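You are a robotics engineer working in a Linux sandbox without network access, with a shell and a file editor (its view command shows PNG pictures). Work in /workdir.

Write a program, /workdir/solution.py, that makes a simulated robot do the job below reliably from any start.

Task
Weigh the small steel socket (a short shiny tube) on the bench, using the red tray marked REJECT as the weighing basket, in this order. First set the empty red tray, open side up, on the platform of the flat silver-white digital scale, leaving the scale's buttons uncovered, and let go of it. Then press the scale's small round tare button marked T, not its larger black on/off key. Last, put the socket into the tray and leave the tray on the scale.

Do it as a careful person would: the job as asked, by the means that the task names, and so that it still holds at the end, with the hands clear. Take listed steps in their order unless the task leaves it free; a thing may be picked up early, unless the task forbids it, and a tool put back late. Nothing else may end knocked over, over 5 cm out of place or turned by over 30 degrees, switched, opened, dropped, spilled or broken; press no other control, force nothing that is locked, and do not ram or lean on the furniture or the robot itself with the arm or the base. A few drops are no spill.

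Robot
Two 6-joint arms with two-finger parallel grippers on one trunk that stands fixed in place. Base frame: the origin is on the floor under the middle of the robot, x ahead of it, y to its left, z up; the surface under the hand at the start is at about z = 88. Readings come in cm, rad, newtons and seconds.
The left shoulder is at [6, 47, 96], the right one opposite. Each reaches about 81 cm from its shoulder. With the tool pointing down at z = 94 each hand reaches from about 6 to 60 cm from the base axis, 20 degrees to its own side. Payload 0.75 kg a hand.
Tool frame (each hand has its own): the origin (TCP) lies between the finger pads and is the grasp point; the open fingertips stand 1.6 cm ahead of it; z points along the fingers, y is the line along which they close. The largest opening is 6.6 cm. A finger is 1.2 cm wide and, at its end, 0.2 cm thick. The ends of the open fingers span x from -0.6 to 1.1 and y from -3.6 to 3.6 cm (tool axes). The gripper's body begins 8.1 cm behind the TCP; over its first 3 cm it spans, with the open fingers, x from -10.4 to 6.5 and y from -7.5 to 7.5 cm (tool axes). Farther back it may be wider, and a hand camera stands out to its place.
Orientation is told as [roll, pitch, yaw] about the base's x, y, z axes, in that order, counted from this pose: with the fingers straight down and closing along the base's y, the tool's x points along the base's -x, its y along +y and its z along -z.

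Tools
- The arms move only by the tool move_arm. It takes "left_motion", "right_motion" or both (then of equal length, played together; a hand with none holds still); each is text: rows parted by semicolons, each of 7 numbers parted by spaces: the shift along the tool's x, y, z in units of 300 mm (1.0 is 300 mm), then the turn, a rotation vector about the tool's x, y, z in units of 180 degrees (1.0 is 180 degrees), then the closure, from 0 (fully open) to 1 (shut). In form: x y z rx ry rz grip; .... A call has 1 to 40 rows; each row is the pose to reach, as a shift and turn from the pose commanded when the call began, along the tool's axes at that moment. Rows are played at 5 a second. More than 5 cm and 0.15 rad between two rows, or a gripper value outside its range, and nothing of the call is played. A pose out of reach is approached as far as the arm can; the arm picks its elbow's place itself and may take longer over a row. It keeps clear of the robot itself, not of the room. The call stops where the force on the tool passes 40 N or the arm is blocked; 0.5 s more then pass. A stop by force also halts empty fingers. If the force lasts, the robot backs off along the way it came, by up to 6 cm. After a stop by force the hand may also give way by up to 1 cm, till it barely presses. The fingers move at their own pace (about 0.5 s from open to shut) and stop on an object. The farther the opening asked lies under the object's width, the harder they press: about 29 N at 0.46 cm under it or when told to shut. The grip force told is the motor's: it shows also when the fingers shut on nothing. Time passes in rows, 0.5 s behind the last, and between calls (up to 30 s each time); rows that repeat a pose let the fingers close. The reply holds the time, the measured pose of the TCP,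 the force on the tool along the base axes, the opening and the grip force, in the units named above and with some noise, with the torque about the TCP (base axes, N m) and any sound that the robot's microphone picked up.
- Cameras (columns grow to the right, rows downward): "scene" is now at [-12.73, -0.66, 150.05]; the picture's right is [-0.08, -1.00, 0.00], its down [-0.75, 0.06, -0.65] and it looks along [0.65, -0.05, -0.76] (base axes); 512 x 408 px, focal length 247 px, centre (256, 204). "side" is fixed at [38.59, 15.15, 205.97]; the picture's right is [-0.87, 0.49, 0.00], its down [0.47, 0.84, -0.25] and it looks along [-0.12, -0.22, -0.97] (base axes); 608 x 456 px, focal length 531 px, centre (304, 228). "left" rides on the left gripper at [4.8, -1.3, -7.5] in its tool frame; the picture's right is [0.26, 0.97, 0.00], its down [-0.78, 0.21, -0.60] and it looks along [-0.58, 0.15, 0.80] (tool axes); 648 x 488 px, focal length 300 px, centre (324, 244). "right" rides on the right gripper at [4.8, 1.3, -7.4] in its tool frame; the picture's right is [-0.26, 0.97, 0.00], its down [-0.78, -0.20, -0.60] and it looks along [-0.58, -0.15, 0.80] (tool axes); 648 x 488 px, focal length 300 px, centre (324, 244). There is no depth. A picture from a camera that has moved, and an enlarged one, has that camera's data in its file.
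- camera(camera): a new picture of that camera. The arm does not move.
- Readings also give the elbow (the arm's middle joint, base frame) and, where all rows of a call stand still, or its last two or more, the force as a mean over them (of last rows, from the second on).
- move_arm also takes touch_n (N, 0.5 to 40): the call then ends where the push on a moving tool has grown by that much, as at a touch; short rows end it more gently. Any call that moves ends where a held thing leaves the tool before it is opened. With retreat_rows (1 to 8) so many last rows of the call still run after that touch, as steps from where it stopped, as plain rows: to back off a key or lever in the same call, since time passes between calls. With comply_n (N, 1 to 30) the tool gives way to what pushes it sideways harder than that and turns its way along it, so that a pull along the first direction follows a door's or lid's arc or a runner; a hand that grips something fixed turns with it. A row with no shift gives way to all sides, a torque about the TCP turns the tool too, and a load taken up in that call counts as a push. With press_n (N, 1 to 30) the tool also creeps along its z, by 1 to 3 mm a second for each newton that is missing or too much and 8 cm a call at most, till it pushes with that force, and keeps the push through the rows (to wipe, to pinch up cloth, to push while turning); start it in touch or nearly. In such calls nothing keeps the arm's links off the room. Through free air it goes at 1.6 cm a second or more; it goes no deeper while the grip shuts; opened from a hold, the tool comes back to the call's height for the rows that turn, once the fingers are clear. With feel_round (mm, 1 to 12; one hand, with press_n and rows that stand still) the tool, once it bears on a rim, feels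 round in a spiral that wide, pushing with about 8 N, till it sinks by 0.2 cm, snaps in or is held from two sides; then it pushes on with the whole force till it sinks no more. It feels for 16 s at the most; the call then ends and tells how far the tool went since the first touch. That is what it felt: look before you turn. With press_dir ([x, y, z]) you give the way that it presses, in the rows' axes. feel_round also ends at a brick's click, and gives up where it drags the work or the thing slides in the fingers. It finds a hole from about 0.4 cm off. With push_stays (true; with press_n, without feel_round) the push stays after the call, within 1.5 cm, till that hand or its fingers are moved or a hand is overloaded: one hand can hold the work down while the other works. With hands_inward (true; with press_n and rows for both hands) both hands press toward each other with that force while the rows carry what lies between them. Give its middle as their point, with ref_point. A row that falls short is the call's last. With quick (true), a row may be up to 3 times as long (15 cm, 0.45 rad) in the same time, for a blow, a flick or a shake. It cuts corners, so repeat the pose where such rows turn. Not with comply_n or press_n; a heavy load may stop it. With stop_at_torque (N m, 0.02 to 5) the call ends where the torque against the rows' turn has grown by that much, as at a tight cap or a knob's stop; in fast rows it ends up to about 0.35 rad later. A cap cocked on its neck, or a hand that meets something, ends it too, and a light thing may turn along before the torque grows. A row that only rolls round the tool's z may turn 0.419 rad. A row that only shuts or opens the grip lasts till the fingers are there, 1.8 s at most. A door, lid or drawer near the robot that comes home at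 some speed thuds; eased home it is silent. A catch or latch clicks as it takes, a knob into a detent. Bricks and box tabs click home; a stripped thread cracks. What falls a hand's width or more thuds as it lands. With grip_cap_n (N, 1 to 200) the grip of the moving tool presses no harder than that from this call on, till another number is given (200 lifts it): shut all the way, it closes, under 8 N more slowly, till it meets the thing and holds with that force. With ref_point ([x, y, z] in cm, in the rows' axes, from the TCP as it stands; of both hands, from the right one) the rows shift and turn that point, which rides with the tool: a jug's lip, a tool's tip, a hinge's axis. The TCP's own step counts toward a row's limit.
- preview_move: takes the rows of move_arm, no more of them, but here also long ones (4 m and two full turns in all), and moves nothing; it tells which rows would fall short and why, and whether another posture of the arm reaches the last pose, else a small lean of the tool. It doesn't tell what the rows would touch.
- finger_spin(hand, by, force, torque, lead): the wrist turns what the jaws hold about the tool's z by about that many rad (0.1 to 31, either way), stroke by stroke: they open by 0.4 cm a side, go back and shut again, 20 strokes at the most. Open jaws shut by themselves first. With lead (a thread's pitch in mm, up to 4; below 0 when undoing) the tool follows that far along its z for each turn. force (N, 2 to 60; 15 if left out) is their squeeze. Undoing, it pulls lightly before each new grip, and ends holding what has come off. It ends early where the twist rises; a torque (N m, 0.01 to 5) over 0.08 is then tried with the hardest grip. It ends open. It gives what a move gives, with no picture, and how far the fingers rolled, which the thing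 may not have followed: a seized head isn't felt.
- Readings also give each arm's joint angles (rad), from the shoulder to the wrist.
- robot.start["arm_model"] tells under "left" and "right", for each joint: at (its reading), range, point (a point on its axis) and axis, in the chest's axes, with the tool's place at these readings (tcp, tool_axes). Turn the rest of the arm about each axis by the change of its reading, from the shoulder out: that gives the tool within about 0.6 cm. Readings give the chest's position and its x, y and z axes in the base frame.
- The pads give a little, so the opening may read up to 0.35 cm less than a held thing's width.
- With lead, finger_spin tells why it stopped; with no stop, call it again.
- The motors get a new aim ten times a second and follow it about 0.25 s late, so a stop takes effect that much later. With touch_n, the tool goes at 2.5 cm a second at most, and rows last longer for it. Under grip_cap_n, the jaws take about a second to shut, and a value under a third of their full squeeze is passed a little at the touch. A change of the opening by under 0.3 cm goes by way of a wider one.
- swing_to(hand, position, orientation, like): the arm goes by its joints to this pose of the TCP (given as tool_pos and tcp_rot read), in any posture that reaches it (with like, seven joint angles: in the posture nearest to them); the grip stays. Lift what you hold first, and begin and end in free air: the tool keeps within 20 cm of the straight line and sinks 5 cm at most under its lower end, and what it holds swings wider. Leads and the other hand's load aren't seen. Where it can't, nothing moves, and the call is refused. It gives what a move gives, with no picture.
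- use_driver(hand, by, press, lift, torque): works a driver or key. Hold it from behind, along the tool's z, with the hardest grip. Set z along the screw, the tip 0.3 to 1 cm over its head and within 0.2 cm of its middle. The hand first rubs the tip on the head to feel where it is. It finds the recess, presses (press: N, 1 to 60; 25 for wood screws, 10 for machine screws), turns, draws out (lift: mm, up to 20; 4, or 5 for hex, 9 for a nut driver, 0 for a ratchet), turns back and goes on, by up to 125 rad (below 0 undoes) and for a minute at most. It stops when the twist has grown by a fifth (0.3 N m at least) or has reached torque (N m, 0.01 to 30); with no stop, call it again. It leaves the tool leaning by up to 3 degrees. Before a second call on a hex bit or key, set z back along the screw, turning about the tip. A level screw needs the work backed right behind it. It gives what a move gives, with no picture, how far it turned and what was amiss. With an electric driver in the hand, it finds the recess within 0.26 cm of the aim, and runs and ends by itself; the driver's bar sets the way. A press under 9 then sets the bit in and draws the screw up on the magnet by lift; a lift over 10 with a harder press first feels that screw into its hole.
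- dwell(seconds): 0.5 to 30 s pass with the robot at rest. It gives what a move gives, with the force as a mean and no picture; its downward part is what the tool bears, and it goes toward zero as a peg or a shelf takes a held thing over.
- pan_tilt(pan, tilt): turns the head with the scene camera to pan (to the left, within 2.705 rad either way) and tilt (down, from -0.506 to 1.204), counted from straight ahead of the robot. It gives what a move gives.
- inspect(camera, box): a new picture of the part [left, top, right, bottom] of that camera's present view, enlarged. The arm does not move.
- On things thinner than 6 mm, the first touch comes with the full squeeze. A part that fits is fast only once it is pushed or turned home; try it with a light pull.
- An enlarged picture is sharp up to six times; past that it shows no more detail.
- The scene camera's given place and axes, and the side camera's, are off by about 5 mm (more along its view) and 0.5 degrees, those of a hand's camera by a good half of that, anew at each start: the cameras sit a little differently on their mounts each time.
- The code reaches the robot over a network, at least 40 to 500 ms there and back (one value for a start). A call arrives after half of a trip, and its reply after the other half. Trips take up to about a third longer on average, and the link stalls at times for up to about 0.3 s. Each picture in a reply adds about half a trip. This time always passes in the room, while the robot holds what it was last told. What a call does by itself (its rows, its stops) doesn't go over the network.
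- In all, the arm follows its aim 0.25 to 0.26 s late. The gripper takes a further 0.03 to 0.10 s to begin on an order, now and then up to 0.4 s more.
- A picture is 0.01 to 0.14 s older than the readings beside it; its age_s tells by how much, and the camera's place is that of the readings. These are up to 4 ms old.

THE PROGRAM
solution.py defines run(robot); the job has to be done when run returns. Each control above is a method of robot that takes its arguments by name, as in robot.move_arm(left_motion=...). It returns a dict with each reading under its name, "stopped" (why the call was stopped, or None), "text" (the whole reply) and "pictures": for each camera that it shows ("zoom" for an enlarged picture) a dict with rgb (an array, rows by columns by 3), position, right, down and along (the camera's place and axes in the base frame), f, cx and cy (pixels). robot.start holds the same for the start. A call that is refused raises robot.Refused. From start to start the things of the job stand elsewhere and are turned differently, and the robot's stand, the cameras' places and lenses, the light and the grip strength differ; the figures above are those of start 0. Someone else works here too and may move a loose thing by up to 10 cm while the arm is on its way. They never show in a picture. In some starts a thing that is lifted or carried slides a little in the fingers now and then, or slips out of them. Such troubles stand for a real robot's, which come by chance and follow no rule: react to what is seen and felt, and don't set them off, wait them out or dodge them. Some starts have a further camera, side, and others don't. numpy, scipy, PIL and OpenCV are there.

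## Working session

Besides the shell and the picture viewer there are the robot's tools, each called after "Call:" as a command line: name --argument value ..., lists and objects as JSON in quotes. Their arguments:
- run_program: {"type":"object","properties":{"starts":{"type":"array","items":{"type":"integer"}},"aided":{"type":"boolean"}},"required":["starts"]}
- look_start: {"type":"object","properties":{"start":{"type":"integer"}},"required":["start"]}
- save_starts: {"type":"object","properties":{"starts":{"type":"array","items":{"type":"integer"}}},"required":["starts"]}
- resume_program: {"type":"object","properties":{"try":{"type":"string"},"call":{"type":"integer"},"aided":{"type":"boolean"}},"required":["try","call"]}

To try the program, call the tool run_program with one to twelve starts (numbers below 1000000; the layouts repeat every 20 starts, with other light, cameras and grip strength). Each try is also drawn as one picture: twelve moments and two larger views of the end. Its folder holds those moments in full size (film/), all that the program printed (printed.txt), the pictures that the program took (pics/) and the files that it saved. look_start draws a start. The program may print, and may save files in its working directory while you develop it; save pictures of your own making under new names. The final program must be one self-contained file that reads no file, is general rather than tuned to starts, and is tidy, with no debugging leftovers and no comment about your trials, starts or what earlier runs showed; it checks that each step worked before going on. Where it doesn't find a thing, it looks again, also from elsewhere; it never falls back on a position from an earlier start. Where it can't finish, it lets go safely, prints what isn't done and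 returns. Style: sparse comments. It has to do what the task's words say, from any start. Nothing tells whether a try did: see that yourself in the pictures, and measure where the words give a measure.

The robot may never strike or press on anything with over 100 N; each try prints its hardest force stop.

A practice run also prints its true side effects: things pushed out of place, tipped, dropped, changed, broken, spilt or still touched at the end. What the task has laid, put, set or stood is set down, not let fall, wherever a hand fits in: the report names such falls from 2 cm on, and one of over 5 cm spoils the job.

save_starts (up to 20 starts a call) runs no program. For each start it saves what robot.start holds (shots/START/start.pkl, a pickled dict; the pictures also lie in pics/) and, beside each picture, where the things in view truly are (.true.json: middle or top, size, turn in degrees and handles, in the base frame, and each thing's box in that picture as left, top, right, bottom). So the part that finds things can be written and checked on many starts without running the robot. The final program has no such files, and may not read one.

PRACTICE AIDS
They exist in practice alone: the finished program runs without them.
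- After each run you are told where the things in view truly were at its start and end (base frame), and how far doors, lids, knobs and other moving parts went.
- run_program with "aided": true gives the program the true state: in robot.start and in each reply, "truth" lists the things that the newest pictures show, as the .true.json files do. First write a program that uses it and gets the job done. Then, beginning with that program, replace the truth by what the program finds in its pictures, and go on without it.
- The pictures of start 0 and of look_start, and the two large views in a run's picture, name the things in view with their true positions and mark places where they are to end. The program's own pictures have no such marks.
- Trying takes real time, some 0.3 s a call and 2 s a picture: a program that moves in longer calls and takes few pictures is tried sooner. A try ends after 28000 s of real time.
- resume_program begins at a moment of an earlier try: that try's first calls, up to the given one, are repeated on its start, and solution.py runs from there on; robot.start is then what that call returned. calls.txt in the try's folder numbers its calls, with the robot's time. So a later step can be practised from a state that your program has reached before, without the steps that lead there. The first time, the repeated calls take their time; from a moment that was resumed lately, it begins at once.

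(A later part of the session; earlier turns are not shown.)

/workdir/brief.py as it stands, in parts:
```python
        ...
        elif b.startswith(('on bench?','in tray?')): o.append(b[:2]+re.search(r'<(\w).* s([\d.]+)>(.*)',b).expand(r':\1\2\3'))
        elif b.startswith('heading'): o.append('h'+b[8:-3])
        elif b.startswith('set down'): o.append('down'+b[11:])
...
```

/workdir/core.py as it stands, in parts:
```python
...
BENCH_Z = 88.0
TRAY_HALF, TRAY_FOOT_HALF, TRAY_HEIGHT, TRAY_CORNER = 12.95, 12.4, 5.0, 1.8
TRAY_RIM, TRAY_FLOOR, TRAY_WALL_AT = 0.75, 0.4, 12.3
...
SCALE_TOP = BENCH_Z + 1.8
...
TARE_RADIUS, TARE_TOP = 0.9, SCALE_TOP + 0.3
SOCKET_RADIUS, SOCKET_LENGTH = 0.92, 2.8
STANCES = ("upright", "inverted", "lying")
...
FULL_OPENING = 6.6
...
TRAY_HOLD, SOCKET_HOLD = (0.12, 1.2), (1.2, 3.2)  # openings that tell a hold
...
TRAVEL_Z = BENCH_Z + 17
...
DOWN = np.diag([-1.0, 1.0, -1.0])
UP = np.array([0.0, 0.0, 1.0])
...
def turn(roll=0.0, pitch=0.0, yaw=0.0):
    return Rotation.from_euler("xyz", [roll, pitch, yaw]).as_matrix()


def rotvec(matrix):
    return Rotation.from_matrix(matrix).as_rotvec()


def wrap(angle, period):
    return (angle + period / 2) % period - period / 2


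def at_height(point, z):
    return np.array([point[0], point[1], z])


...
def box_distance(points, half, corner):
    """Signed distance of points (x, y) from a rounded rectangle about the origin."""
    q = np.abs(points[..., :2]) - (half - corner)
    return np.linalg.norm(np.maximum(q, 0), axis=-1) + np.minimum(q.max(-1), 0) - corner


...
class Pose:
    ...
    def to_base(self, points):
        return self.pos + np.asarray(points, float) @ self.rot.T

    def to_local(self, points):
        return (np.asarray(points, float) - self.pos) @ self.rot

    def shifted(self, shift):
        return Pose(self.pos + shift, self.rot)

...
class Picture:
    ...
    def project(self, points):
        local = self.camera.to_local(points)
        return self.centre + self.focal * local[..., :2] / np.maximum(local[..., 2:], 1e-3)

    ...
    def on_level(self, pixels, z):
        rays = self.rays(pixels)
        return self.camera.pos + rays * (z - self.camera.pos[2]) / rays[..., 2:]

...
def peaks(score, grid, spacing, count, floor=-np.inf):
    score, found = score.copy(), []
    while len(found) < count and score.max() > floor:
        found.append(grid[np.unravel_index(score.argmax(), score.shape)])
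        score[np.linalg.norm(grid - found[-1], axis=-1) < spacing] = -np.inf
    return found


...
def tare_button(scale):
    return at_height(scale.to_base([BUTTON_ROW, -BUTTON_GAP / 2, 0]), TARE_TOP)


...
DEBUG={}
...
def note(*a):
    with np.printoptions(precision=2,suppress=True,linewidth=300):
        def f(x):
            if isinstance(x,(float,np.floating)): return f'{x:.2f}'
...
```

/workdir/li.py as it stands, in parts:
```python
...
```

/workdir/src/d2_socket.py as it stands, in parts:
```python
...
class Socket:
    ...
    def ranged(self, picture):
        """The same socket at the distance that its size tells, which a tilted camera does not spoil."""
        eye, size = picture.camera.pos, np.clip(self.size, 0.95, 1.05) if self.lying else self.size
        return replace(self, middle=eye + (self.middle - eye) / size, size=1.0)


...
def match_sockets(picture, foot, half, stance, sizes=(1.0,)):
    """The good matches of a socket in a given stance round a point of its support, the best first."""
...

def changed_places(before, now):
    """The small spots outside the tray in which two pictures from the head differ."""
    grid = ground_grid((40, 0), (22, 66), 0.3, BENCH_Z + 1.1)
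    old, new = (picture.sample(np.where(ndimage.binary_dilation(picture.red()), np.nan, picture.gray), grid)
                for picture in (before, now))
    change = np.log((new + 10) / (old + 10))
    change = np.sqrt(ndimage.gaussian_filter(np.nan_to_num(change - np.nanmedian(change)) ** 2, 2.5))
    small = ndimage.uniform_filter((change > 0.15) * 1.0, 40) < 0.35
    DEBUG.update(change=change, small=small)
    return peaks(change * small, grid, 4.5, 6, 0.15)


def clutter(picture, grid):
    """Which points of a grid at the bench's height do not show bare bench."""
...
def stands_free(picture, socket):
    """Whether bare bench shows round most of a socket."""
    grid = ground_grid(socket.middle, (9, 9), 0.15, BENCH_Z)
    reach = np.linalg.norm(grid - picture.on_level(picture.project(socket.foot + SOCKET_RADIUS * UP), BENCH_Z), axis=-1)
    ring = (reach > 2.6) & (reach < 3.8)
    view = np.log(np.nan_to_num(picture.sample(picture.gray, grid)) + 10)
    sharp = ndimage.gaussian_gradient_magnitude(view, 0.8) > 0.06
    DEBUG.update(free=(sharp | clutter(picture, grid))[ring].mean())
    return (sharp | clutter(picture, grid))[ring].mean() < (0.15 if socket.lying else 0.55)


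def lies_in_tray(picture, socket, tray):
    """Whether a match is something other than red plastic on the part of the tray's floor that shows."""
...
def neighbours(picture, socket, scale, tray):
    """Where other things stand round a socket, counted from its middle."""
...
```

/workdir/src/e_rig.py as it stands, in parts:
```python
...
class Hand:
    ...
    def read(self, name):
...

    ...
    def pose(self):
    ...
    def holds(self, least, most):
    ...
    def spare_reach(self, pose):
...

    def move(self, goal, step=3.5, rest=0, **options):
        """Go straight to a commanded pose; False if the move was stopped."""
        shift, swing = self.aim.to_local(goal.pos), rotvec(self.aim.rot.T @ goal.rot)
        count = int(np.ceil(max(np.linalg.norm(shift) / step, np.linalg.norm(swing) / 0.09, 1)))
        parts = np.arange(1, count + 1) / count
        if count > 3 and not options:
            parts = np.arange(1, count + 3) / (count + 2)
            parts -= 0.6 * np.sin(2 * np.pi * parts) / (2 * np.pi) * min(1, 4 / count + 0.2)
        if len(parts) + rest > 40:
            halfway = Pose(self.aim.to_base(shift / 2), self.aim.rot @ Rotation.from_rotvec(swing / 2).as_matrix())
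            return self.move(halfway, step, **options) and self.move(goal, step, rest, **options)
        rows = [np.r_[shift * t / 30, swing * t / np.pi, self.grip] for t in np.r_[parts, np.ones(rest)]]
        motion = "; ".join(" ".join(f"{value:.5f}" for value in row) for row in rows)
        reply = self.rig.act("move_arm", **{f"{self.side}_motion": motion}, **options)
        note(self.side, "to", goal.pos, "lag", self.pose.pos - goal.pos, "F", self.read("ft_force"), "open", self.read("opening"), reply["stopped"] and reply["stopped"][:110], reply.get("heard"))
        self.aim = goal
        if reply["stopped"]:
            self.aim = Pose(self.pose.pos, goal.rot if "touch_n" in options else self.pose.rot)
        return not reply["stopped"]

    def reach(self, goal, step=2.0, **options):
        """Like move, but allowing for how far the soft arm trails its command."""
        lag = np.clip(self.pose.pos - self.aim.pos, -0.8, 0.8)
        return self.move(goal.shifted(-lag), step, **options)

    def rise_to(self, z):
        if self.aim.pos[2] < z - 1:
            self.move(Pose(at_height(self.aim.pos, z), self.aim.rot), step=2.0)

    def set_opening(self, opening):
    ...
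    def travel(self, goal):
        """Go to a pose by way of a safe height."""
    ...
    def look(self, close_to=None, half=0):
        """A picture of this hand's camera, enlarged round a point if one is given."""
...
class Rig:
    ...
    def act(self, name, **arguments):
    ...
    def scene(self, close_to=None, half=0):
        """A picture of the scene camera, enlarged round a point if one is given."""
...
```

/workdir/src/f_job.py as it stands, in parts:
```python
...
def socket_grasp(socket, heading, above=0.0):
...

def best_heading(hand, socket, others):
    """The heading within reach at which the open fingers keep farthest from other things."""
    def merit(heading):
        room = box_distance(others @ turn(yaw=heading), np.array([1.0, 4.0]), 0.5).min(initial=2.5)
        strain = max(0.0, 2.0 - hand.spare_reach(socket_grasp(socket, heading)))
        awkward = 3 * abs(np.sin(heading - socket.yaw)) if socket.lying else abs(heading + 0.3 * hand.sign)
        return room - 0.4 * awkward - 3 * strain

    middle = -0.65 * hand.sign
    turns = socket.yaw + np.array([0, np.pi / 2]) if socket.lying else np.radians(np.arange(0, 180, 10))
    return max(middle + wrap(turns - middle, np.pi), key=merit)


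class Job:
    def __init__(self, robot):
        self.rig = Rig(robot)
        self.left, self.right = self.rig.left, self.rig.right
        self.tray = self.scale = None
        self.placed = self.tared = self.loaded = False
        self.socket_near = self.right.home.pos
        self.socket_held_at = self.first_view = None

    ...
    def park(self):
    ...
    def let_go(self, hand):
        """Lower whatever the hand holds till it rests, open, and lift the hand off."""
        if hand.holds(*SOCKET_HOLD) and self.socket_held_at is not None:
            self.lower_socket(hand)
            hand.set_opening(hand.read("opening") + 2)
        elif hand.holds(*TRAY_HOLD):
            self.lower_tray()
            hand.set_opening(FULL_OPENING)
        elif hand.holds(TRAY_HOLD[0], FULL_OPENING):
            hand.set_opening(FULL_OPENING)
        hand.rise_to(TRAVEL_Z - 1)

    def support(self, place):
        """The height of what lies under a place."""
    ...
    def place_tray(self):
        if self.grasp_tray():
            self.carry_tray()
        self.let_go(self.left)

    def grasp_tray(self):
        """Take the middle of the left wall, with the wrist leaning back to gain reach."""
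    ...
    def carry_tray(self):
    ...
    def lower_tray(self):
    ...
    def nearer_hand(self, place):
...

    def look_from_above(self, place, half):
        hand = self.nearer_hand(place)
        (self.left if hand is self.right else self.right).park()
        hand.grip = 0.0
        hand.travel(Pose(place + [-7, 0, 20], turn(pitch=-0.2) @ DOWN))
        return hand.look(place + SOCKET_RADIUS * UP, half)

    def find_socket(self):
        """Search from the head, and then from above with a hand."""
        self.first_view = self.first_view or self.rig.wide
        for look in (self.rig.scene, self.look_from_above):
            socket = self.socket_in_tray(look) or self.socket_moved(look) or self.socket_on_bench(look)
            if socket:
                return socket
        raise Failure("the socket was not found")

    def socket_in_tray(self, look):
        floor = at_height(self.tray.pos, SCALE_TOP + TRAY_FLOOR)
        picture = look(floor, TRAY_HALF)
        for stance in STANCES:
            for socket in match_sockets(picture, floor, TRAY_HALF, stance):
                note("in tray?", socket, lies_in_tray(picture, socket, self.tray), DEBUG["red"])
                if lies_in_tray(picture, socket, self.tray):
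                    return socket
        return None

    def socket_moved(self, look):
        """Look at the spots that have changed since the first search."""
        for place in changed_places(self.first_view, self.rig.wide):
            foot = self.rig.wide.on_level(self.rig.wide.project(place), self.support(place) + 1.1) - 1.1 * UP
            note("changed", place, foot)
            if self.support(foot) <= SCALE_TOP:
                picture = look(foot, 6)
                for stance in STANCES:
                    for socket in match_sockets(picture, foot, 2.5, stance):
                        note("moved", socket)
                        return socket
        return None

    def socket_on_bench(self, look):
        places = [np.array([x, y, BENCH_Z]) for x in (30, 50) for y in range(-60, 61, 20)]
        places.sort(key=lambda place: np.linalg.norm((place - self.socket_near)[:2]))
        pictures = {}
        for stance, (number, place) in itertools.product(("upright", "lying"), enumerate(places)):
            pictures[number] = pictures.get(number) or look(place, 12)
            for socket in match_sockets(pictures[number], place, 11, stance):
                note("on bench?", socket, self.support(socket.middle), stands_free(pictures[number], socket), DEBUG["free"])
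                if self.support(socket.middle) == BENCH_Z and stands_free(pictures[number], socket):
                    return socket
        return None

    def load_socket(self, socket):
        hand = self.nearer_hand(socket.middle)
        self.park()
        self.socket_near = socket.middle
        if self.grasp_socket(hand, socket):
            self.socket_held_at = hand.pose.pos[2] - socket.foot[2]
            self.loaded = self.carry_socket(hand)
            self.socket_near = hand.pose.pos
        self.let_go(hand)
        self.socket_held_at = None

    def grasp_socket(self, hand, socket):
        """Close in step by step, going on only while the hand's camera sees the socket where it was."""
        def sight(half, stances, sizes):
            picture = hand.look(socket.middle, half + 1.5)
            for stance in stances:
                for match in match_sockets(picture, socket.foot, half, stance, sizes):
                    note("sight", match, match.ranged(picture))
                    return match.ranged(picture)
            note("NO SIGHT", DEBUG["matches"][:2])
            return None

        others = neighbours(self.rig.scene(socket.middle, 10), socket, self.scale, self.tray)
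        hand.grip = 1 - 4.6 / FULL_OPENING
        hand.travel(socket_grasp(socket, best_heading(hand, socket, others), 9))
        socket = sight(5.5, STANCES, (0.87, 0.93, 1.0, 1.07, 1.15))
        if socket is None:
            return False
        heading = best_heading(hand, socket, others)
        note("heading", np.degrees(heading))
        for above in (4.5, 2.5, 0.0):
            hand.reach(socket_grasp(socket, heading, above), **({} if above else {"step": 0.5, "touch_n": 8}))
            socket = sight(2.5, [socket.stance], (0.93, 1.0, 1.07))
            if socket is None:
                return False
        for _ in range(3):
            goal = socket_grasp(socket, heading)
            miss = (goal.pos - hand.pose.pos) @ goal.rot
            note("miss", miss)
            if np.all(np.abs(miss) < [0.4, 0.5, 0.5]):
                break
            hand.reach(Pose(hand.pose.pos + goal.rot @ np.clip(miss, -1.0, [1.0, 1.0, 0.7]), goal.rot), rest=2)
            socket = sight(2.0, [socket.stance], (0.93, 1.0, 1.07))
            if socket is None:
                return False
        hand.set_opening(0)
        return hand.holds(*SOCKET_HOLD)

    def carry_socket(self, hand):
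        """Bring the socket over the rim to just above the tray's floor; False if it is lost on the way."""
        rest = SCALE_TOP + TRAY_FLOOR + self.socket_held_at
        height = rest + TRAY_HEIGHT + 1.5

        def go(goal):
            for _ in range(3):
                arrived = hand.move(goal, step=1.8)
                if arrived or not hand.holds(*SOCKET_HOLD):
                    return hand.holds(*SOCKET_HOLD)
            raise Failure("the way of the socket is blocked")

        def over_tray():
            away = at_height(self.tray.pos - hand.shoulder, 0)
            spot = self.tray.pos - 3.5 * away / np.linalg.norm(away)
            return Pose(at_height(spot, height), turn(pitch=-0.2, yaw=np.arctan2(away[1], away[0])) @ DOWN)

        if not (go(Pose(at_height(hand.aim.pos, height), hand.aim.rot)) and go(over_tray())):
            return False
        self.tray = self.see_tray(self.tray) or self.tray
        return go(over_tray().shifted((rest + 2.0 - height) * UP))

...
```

```bash
cd /workdir; sed -i "s/        elif b.startswith('heading')/        elif b.startswith('moved'): o.append('MOVED'+b[5:])\n        elif b.startswith('FORCED'): o.append(b)\n        elif b.startswith('heading')/" brief.py; cat > b2.sh <<'E'
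python3 brief.py $1 | sed 's/ | in:[li][0-9.]* False [0-9.]*//g; s/Poff \[[^]]*\] free \([0-9.]*\) yaw [-0-9.]* tilt [0-9.]*/P\1/g; s/gaps \[[^]]*\]/g/g; s/ | on:[ul][0-9.]* [0-9.]* False [0-9.]*//g' | cut -c1-${2:-900}
E
sh b2.sh 014
```

```text
014_start1 Fmax 34| P8.14 | g | P2.22 | T | on:u0.68 88.00 True 0.30 | u0.91 | h0 | u0.81 | u0.85 | u0.74 | FORCED DROP at row 9 18 | !#47 STOP  row 0: forced None | P2.24 | MOVED <i [ 29.26 -19.18  92.6 ] y31 z0.963 s0.88> | u0.56 | h50 | u0.59 | !#58 STOP  row 2 (right hand): the force on the tool passed its limit at 52 N (the reading | u0.59 | u0.51 | u0.51 | u0.53 | u0.52 | !#68 STOP  row 1 (right hand): the force on the tool passed its limit at 40 N (the reading | g | P2.49 | MOVED <l [ 27.47 -15.75  91.12] y166 z0.944 s0.43> | u0.57 | h20 | u0.62 | u0.61 | u0.64 | u0.64 | u0.64 | u0.64 | !#89 STOP  row 5 (right hand): the held thing left the tool; the commanded pose is now the | P2.47 | MOVED <u [ 29.77 -25.94  90.8 ] y15 z0.957 s0.52> | u0.57 | h0 | u0.45 | u0.47 | u0.45 | down 0.05 | P2.28 | in:i0.91 True 0.00
014_start4 Fmax 23| P12.97 | g | P2.04 | T | on:u0.54 88.00 True 0.07 | u0.81 | h0 | u0.74 | u0.69 | u0.74 | FORCED DROP at row 9 19 | !#49 STOP  row 0: forced None | P2.05 | MOVED <u [ 43.84 -23.96  90.8 ] y43 z0.969 s0.64> | u0.82 | h90 | u0.69 | u0.78 | u0.81 | down 0.01 | P2.04 | in:u0.81 True 0.00
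014_start6 Fmax 26| P9.81 | g | g | P2.06 | T | on:u0.52 88.00 True 0.03 | u0.79 | h60 | u0.85 | u0.80 | u0.76 | FORCED DROP at row 5 12 | !#52 STOP  row 0: forced None | P2.04 | MOVED <l [ 42.03 -18.71  88.92] y-1 z1.044 s0.51> | l0.82 | h-17 | l0.47 | !#66 NO SIGHT ( | P2.03 | MOVED <l [ 42.07 -18.72  88.92] y0 z1.066 s0.52> | l0.77 | h-16 | l0.44 | !#80 NO SIGHT ( | P2.00 | on:l0.51 88.00 True 0.10 | l0.50 | h90 | !#105 NO SIGHT ( | P2.00 | on:l0.44 88.00 True 0.10 | l0.54 | h90 | l0.43 | !#132 NO SIGHT ( | P2.01 | on:l0.48 88.00 True 0.10 | l0.48 | h90 | !#157 NO SIGHT ( | P2.01 | on:l0.47 88.00 True 0.10 | l0.51 | h90 | !#182 NO SIGHT ( | P2.00 | on:l0.51 88.00 True 0.10 | l0.54 | h89 | !#207 NO SIGHT ( | P2.00 | on:l0.50 88.00 True 0.10
014_start7 Fmax 20| P13.22 | g | P2.30 | T | on:u0.60 88.00 True 0.07 | u0.82 | h-20 | u0.69 | u0.68 | u0.57 | FORCED DROP at row 16 20 | !#48 STOP  row 0: forced None | P2.31 | in:l0.69 True 0.34
014_start8 Fmax 29| P8.98 | !#11 wall False [0.4  0.04] 1.00 | P6.85 | g | P2.12 | T | on:u0.48 88.00 True 0.03 | u0.70 | h70 | u0.79 | u0.77 | u0.78 | FORCED DROP at row 7 12 | !#56 STOP  row 0: forced None | P2.12 | in:l0.58 True 0.63
014_start10 Fmax 22| P8.49 | g | P2.17 | T | on:u0.64 88.00 True 0.06 | u0.74 | h70 | !#45 NO SIGHT ( | P2.16 | MOVED <u [ 33.26 -28.67  90.8 ] y7 z0.978 s0.70> | u0.82 | h20 | u0.88 | u0.86 | u0.67 | FORCED DROP at row 4 15 | !#61 STOP  row 0: forced None | P2.16 | MOVED <u [ 40.17 -23.06  90.8 ] y7 z0.931 s0.53> | l0.69 | h66 | l0.62 | l0.65 | l0.70 | l0.66 | down 0.04 | P2.17 | in:l0.66 True 0.36
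014_start15 Fmax 30| P15.87 | g | g | P1.79 | T | on:u0.62 88.00 True 0.15 | u0.92 | h0 | u0.74 | u0.79 | u0.69 | FORCED DROP at row 7 15 | !#48 STOP  row 0: forced thud | !#48 heard .60 -8.90) open 0.00 None thud | P1.78 | on:u0.58 89.80 True 0.40 | on:u0.57 89.80 True 0.37
014_start17 Fmax 26| P12.75 | !#11 wall False [-0.36 -0.03] 1.00 | P21.01 | g | P2.04 | T | on:u0.54 88.00 True 0.04 | u0.73 | h20 | u0.66 | u0.74 | u0.68 | FORCED DROP at row 11 18 | !#56 STOP  row 0: forced None | down -0.11 | P2.04 | in:u0.75 True 0.00
```

```bash
cd /workdir; grep -v "in tray" runs/014_start1/out.txt | sed -n '/FORCED/,$p' | head -62 | cut -c1-175; echo; grep -v "in tray" runs/014_start6/out.txt | sed -n '/FORCED/,$p' | sed -n '5,22p' | cut -c1-200; python3 li.py 4 420 014_start1:53,54,56,58,60,62,66,68 014_start6:59,62,64,66
```

```text
91s #47 FORCED DROP at row 9 18
95s #47 right to [40.   -7.9  98.56] lag [-4.22 -9.45 -0.55] F (-14.30 -10.30 -5.10) open 0.00 stopped in row 0: forced None
96s #47 right to [ 35.78 -17.35 104.  ] lag [ 0.18  0.16 -0.96] F (-7.20 -6.70 -7.80) open 0.00 None None
100s #47 right to [ 26. -54. 113.] lag [ 0.59  0.17 -0.91] F (1.90 -0.70 -10.20) open 0.00 None None
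100s #49 tray ([42.31 -5.25 94.88] [-0.3  0.1 -0.1]) [30 30 30 30]
100s #51 scale [38.18 -7.99 89.8 ] -0.30 15.69 [1.8  2.38]
100s #51 placed? off [ 0.01 -0.03  0.08] free 2.24 yaw 0.20 tilt 0.26
100s #52 changed [ 30.  -19.5  89.1] [ 28.73 -18.92  89.8 ]
100s #53 moved <i [ 29.26 -19.18  92.6 ] y31 z0.963 s0.88>
109s #54 right to [ 29.34 -19.08 105.  ] lag [-0.24 -0.54 -0.57] F (-8.80 -10.30 -6.00) open 4.58 None None
110s #54 right to [ 29.34 -19.08 101.24] lag [ 0.06 -0.09  0.13] F (1.70 0.30 7.00) open 4.58 None None
110s #56 sight <u [ 25.93 -16.85  92.6 ] y51 z0.852 s0.56> <u [ 26.13 -15.76  89.98] y51 z1.000 s0.56>
110s #56 heading 50.00
113s #56 right to [ 26.16 -15.58  93.98] lag [ 1.05 -0.12  2.05] F (3.80 -3.50 34.10) open 4.67 None None
113s #58 sight <u [ 26.45 -15.99  89.98] y45 z0.995 s0.59> <u [ 26.47 -15.97  89.91] y45 z1.000 s0.59>
114s #58 right to [ 25.75 -15.75  91.25] lag [1.42 0.41 4.76] F (-2.70 -1.80 -0.60) open 4.96 stopped in row 2 (right hand): the force on the tool passed its limit at 52 N (th
114s #60 sight <u [ 26.44 -15.94  89.91] y45 z0.996 s0.59> <u [ 26.46 -15.93  89.87] y45 z1.000 s0.59>
118s #60 right to [ 26.54 -15.83  89.51] lag [ 0.24 -0.11  3.05] F (-7.60 -8.20 -5.50) open 4.65 stopped in row 11 (right hand): the force on the tool changed by as much as wa
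118s #62 sight <u [ 26.6  -15.9   89.87] y37 z1.016 s0.51> <u [ 26.53 -15.96  90.01] y37 z1.000 s0.51>
118s #62 miss [0.63 0.18 2.85]
120s #62 right to [ 26.34 -16.2   91.75] lag [0.35 0.35 0.59] F (3.70 4.20 4.00) open 4.65 None None
120s #64 sight <u [ 26.53 -16.    90.01] y48 z0.999 s0.51> <u [ 26.54 -16.    90.  ] y48 z1.000 s0.51>
120s #64 miss [0.62 0.02 2.63]
122s #64 right to [ 26.02 -16.54  90.94] lag [0.34 0.23 0.58] F (2.90 2.10 8.20) open 4.64 None None
122s #66 sight <u [ 26.59 -16.    90.  ] y45 z1.017 s0.53> <u [ 26.5  -16.07  90.13] y45 z1.000 s0.53>
122s #66 miss [-0.05  0.05  1.8 ]
124s #66 right to [ 26.11 -16.37  90.26] lag [0.37 0.34 1.22] F (0.90 -0.80 15.70) open 4.64 None None
124s #68 sight <u [ 26.51 -16.06  90.13] y36 z0.991 s0.52> <u [ 26.56 -16.02  90.06] y36 z1.000 s0.52>
126s #68 right to [ 26.11 -16.37  90.26] lag [0.24 0.52 1.24] F (0.90 2.70 2.30) open 0.46 stopped in row 1 (right hand): the force on the tool passed its limit at 40 N (the r
126s #68 gaps [0.15 0.04 0.12 0.01]
128s #68 right to [ 26.35 -15.85  91.5 ] lag [-0.05  0.03  0.  ] F (-0.20 1.70 0.50) open 6.55 None None
130s #68 right to [ 26.35 -15.85 104.  ] lag [-0.03 -0.01 -1.1 ] F (-0.30 0.50 -9.80) open 6.55 None None
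134s #68 right to [ 26. -54. 113.] lag [-0.28  0.1  -0.34] F (-7.90 3.30 -11.60) open 6.55 None None
135s #70 tray ([42.69 -3.91 94.87] [-0.3  0.  -1. ]) [30 30 30 30]
135s #72 scale [38.25 -7.94 89.8 ] -0.08 15.68 [1.79 2.38]
135s #72 placed? off [0.33 1.24 0.07] free 2.49 yaw -0.87 tilt 0.26
135s #73 changed [ 31.2 -16.5  89.1] [ 29.6 -15.9  90.2]
135s #74 moved <l [ 27.47 -15.75  91.12] y166 z0.944 s0.43>
143s #75 right to [ 27.59 -15.79 105.  ] lag [-0.19 -0.39 -0.53] F (-7.60 -13.30 -6.10) open 4.56 None None
144s #75 right to [ 27.59 -15.79 101.01] lag [ 0.   -0.07  0.07] F (1.60 0.40 7.30) open 4.56 None None
144s #77 sight <u [ 25.35 -15.48  93.  ] y50 z0.821 s0.57> <u [ 26.1  -15.96  89.87] y50 z1.000 s0.57>
144s #77 heading 20.00
148s #77 right to [ 26.22 -15.84  93.93] lag [-0.02 -0.02 -0.52] F (4.80 8.50 4.40) open 4.56 None None
148s #79 sight <u [ 26.56 -16.01  89.87] y35 z1.017 s0.62> <u [ 26.45 -16.02  90.03] y35 z1.000 s0.62>
150s #79 right to [ 26.59 -15.96  92.69] lag [-0.14  0.07  0.15] F (0.30 2.70 6.80) open 4.56 None None
150s #81 sight <u [ 26.5  -16.03  90.03] y48 z0.999 s0.61> <u [ 26.5  -16.03  90.02] y48 z1.000 s0.61>
152s #81 right to [ 26.76 -16.06  89.5 ] lag [-0.19  0.12  1.93] F (-1.80 -3.50 -1.80) open 4.58 stopped in row 5 (right hand): the force on the tool changed by as much as was
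152s #83 sight <u [ 26.53 -16.02  90.02] y37 z0.999 s0.64> <u [ 26.53 -16.02  90.01] y37 z1.000 s0.64>
152s #83 miss [ 0.29 -0.06  1.76]
154s #83 right to [ 26.45 -16.04  90.69] lag [0.1  0.02 0.74] F (1.80 3.60 12.10) open 4.52 None None
154s #85 sight <u [ 26.57 -16.03  90.01] y32 z0.999 s0.64> <u [ 26.58 -16.03  90.01] y32 z1.000 s0.64>
154s #85 miss [ 0.21 -0.02  1.78]
156s #85 right to [ 26.4  -16.08  89.96] lag [0.15 0.08 1.45] F (0.50 3.20 24.90) open 4.62 None None
156s #87 sight <u [ 26.57 -16.03  90.01] y38 z1.000 s0.64> <u [ 26.57 -16.03  90.  ] y38 z1.000 s0.64>
156s #87 miss [ 0.22 -0.04  1.76]
158s #87 right to [ 26.34 -16.15  89.88] lag [0.21 0.14 1.53] F (-0.10 4.00 26.50) open 4.60 None None
158s #89 sight <u [ 26.61 -16.03  90.  ] y38 z1.004 s0.64> <u [ 26.58 -16.03  90.03] y38 z1.000 s0.64>
160s #89 right to [ 26.34 -16.15  89.88] lag [0.35 0.11 1.57] F (-2.60 -5.00 19.40) open 1.61 None None
162s #89 right to [ 26.34 -16.15  97.95] lag [-0.07 -0.2  -5.28] F (1.00 2.80 6.40) open 0.00 stopped in row 5 (right hand): the held thing left the tool; the commanded pose i
164s #89 right to [ 26.27 -16.35 104.  ] lag [-0.02 -0.13 -1.8 ] F (-0.60 0.70 -9.70) open 0.00 None None
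168s #89 right to [ 26. -54. 113.] lag [-0.4   0.17 -0.58] F (-7.70 4.10 -11.40) open 0.00 None None
169s #91 tray ([42.4  -4.15 94.9 ] [-0.3  0.1 -0.7]) [30 30 30 30]

121s #54 tray ([46.63 -5.5  94.95] [-0.3  0.1  0. ]) [30 30 30 30]
121s #56 scale [42.7  -8.42 89.8 ] -0.28 15.70 [1.8  2.41]
121s #56 placed? off [-0.18  0.14  0.15] free 2.04 yaw 0.29 tilt 0.26
121s #57 changed [ 48.6 -26.7  89.1] [ 48.6 -26.7  88. ]
121s #58 changed [ 42.3 -21.   89.1] [ 42.3 -21.   88. ]
121s #59 moved <l [ 42.03 -18.71  88.92] y-1 z1.044 s0.51>
132s #60 right to [ 42.16 -18.71 105.  ] lag [-0.3  -0.32 -0.65] F (-11.90 -10.50 -6.30) open 4.56 None None
133s #60 right to [ 42.16 -18.71  98.81] lag [-0.06 -0.07 -0.08] F (2.80 1.60 6.00) open 4.56 None None
133s #62 sight <l [ 41.54 -18.33  88.92] y163 z1.110 s0.82> <l [ 41.27 -18.29  89.67] y163 z1.000 s0.82>
133s #62 heading -17.32
139s #62 right to [ 41.45 -18.26  95.14] lag [-0.01 -0.09 -0.27] F (-0.30 -1.70 3.90) open 4.56 None None
139s #64 sight <l [ 43.72 -17.88  89.67] y1 z1.112 s0.47> <l [ 43.35 -17.76  90.21] y1 z1.000 s0.47>
141s #64 right to [ 43.48 -17.7   93.86] lag [-0.48 -0.21 -0.65] F (-11.40 -9.30 -0.30) open 4.56 None None
141s #66 NO SIGHT (<l [ 45.46 -17.53  90.21] y2 z1.093 s0.39> <l [ 45.63 -15.32  90.21] y48 z0.928 s0.38>)
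145s #66 right to [ 43.48 -17.7  104.  ] lag [ 0.03  0.1  -2.44] F (-0.10 1.30 -7.70) open 4.56 None None
148s #66 right to [ 26. -54. 113.] lag [ 0.27  0.16 -0.84] F (1.20 -0.20 -7.90) open 4.56 None None
150s #68 tray ([46.63 -5.53 94.95] [-0.2  0.1  0.1]) [30 30 30 30]
150s #70 scale [42.7  -8.41 89.8 ] -0.26 15.70 [1.81 2.41]
```

View /workdir/pics/m.png

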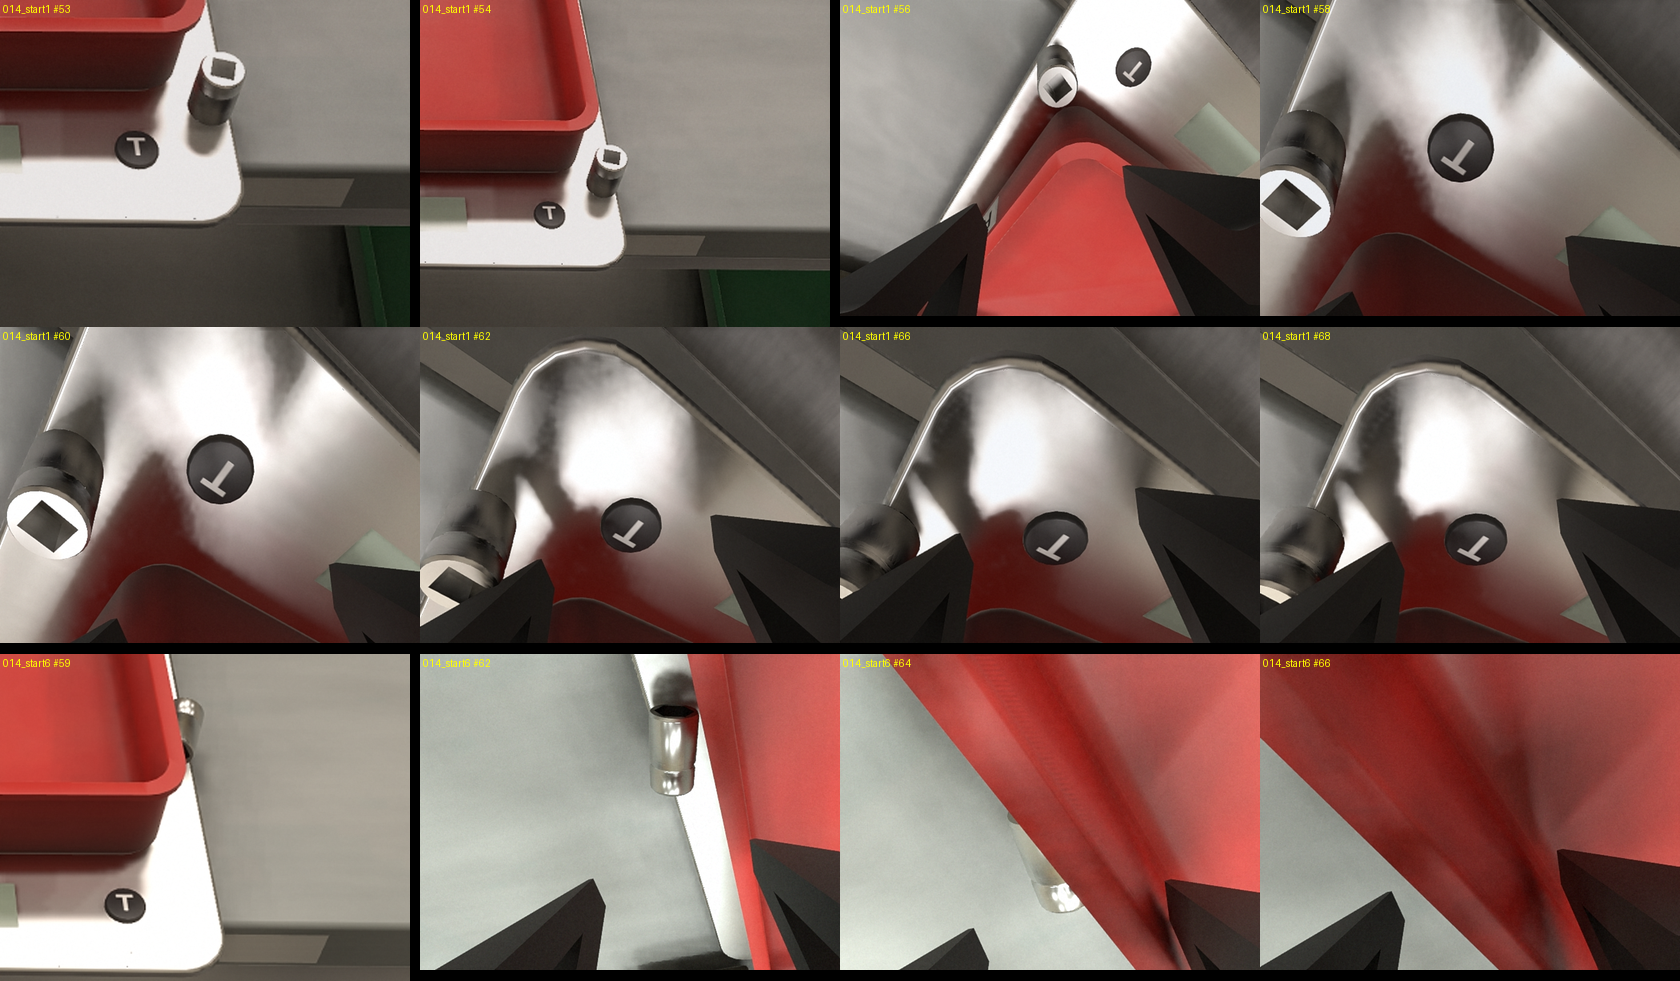

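```bash
cd /workdir && cp -r src src_v2 && python3 - <<'E'
def sub(p,a,b):
    s=open(p).read(); assert s.count(a)==1,(p,a,s.count(a)); open(p,'w').write(s.replace(a,b))
def between(p,a,b,new):
    s=open(p).read(); i=s.index(a); j=s.index(b,i); open(p,'w').write(s[:i]+new+s[j:])
p='src/e_rig.py'
between(p,"    def move(self, goal","    def reach(",'''    def move(self, goal, step=3.5, rest=0, **options):
        """Go straight to a commanded pose; False if the move was stopped."""
        start = self.aim
        shift, swing = start.to_local(goal.pos), rotvec(start.rot.T @ goal.rot)

        def part_way(part):
            return Pose(start.to_base(shift * part), start.rot @ Rotation.from_rotvec(swing * part).as_matrix())

        count = int(np.ceil(max(np.linalg.norm(shift) / step, np.linalg.norm(swing) / 0.09, 1)))
        parts = np.arange(1, count + 1) / count
        if count > 3 and not options:
            parts = np.arange(1, count + 3) / (count + 2)
            parts -= 0.6 * np.sin(2 * np.pi * parts) / (2 * np.pi) * min(1, 4 / count + 0.2)
        if len(parts) + rest > 40:
            return self.move(part_way(0.5), step, **options) and self.move(goal, step, rest, **options)
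        rows = [np.r_[shift * t / 30, swing * t / np.pi, self.grip] for t in np.r_[parts, np.ones(rest)]]
        motion = "; ".join(" ".join(f"{value:.5f}" for value in row) for row in rows)
        reply = self.rig.act("move_arm", **{f"{self.side}_motion": motion}, **options)
        note(self.side, "to", goal.pos, "lag", self.pose.pos - goal.pos, "F", self.read("ft_force"), "open", self.read("opening"), reply["stopped"] and reply["stopped"][:110], reply.get("heard"))
        if not reply["stopped"]:
            self.aim = goal
        elif "touch_n" in options:
            self.aim = part_way(start.to_local(self.pose.pos) @ shift / (shift @ shift + 1e-6))
        else:
            self.aim = self.pose
        return not reply["stopped"]

''')
p='src/d2_socket.py'
sub(p,"np.clip(self.size, 0.95, 1.05)","np.clip(self.size, 0.92, 1.1)")
sub(p,'''    return (sharp | clutter(picture, grid))[ring].mean() < (0.15 if socket.lying else 0.55)''','''    taken = (sharp | clutter(picture, grid))[ring].mean()
    return taken < 0.15 and socket.score > 0.55 if socket.lying else taken < 0.55''')
sub(p,'''    """Whether bare bench shows round most of a socket."""''','''    """Whether bare bench shows round a match. Straight edges pass for a lying socket, so it needs more."""''')
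p='src/f_job.py'
between(p,"def best_heading","class Job",'''def best_heading(hand, socket, others, tray):
    """The heading within reach at which the open fingers keep farthest from other things."""
    def merit(heading):
        grasp = socket_grasp(socket, heading)
        room = box_distance(others @ turn(yaw=heading), np.array([1.0, 4.0]), 0.5).min(initial=2.5)
        at_rim = grasp.to_base([[x, y, -4.5] for x in (-1.5, 4.0) for y in (-3.5, 0.0, 3.5)])
        by_tray = box_distance(tray.to_local(at_rim), TRAY_HALF, TRAY_CORNER).min(initial=1.5)
        strain = max(0.0, 2.0 - hand.spare_reach(grasp))
        awkward = 3 * abs(np.sin(heading - socket.yaw)) if socket.lying else abs(heading + 0.3 * hand.sign)
        return room + by_tray - 0.4 * awkward - 3 * strain

    middle = -0.65 * hand.sign
    turns = socket.yaw + np.array([0, np.pi / 2]) if socket.lying else np.radians(np.arange(0, 180, 10))
    return max(middle + wrap(turns - middle, np.pi), key=merit)


''')
sub(p,"        self.placed = self.tared = self.loaded = False\n","        self.placed = self.tared = self.loaded = self.tray_held = False\n")
sub(p,"        elif hand.holds(*TRAY_HOLD):\n            self.lower_tray()","        elif hand.holds(*TRAY_HOLD) and self.tray_held:\n            self.lower_tray()")
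sub(p,'''        if self.grasp_tray():
            self.carry_tray()
        self.let_go(self.left)
''','''        self.tray_held = self.grasp_tray()
        if self.tray_held:
            self.carry_tray()
        self.let_go(self.left)
        self.tray_held = False
''')
between(p,"    def look_from_above","    def find_socket",'''    def look_from_above(self, place, half):
        hand = self.nearer_hand(place)
        (self.left if hand is self.right else self.right).park()
        stand = Pose(at_height(place - [7.5, 0, 0], TRAVEL_Z), DOWN)
        while hand.spare_reach(stand) < 2:
            stand = stand.shifted(0.02 * at_height(hand.shoulder - stand.pos, 0))
        hand.grip = 0.0
        hand.travel(stand)
        return hand.look(place + SOCKET_RADIUS * UP, half)

    def sockets_in(self, picture, foot, half, stances, sizes=(1.0,)):
        """Matches, stance by stance, but for the tare button, which is as round and as wide as the socket."""
        for stance in stances:
            for match in match_sockets(picture, foot, half, stance, sizes):
                spot = picture.on_level(picture.project(match.middle), TARE_TOP)
                if np.linalg.norm(spot - tare_button(self.scale)) > 1.8:
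                    yield match

''')
between(p,"    def socket_in_tray","    def load_socket",'''    def socket_in_tray(self, look):
        floor = at_height(self.tray.pos, SCALE_TOP + TRAY_FLOOR)
        picture = look(floor, TRAY_HALF)
        for socket in self.sockets_in(picture, floor, TRAY_HALF, STANCES):
            note("in tray?", socket, lies_in_tray(picture, socket, self.tray), DEBUG["red"])
            if lies_in_tray(picture, socket, self.tray):
                return socket
        return None

    def socket_moved(self, look):
        """Look at the spots that have changed since the first search."""
        wide = self.rig.wide
        for pixel in changed_spots(self.first_view, wide):
            level = self.support(wide.on_level(pixel, SCALE_TOP + SOCKET_RADIUS + 0.5))
            foot = at_height(wide.on_level(pixel, level + SOCKET_RADIUS), level)
            note("changed", foot)
            for socket in self.sockets_in(look(foot, 6), foot, 2.5, STANCES):
                note("moved", socket)
                if self.support(socket.middle) <= SCALE_TOP:
                    return socket
        return None

    def socket_on_bench(self, look):
        places = [np.array([x, y, BENCH_Z]) for x in (30, 50) for y in range(-60, 61, 20)]
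        places.sort(key=lambda place: np.linalg.norm((place - self.socket_near)[:2]))
        pictures = {}
        for stance, (number, place) in itertools.product(("upright", "lying"), enumerate(places)):
            picture = pictures[number] = pictures.get(number) or look(place, 12)
            for socket in self.sockets_in(picture, place, 11, [stance]):
                note("on bench?", socket, self.support(socket.middle), stands_free(picture, socket), DEBUG["free"])
                if self.support(socket.middle) == BENCH_Z and stands_free(picture, socket):
                    return socket
        return None

''')
between(p,"    def grasp_socket","    def carry_socket",'''    def grasp_socket(self, hand, socket):
        """Close in step by step, going on only while the hand's camera sees the socket where it was."""
        def sight(half, stances, sizes=(0.93, 1.0, 1.07)):
            picture = hand.look(socket.middle, half + 1.5)
            match = next(self.sockets_in(picture, socket.foot, half, stances, sizes), None)
            note(*(("sight", match, match.ranged(picture)) if match else ("NO SIGHT", DEBUG["matches"][:2])))
            return match and match.ranged(picture)

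        others = neighbours(self.rig.scene(socket.middle, 10), socket, self.scale, self.tray)
        hand.grip = 1 - 4.6 / FULL_OPENING
        hand.travel(socket_grasp(socket, best_heading(hand, socket, others, self.tray), 9))
        stances = sorted(STANCES, key=lambda stance: stance != socket.stance or socket.lying)
        socket = sight(5.5, stances, (0.87, 0.93, 1.0, 1.07, 1.15))
        if socket is None:
            return False
        heading = best_heading(hand, socket, others, self.tray)
        note("heading", np.degrees(heading))
        for above in (4.5, 2.5):
            socket = hand.reach(socket_grasp(socket, heading, above)) and sight(2.5, [socket.stance])
            if not socket:
                return False
        hand.reach(socket_grasp(socket, heading), step=0.5, touch_n=8)
        for corrections in range(4):
            socket = sight(2.5, [socket.stance])
            if socket is None:
                return False
            goal = socket_grasp(socket, heading)
            miss = (goal.pos - hand.pose.pos) @ goal.rot
            note("miss", miss)
            if np.all(np.abs(miss) < np.add([0.4, 0.5, 0.5], 0.15 * corrections)):
                hand.set_opening(0)
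                return hand.holds(*SOCKET_HOLD)
            if hand.read("ft_force")[2] > 15:
                break
            hand.reach(Pose(hand.pose.pos + goal.rot @ np.clip(miss, -1.0, [1.0, 1.0, 0.7]), goal.rot), rest=2)
        return False

''')
p='src/d2_socket.py'
sub(p,'''def changed_places(before, now):
    """The small spots outside the tray in which two pictures from the head differ."""''','''def changed_spots(before, now):
    """Pixels of the small spots outside the tray in which two pictures from the head differ."""''')
sub(p,"    return peaks(change * small, grid, 4.5, 6, 0.15)","    return [now.project(place) for place in peaks(change * small, grid, 4.5, 6, 0.15)]")
E
python3 build.py dev x_drop.py; grep -h "miss" runs/01[234]*/out.txt runs/009*/out.txt | awk '{$1="";$2="";print}' | python3 -c "
import sys,re,numpy as np
a=np.array([[float(x) for x in re.findall(r'-?\d+\.\d*',l)] for l in sys.stdin]); a=a[np.abs(a[:,2])<1.1]; print(len(a),a.mean(0).round(2),a.std(0).round(2),np.abs(a).max(0))"
```

```text
38 [-0.05 -0.   -0.04] [0.2  0.16 0.18] [0.6  0.38 0.72]
```

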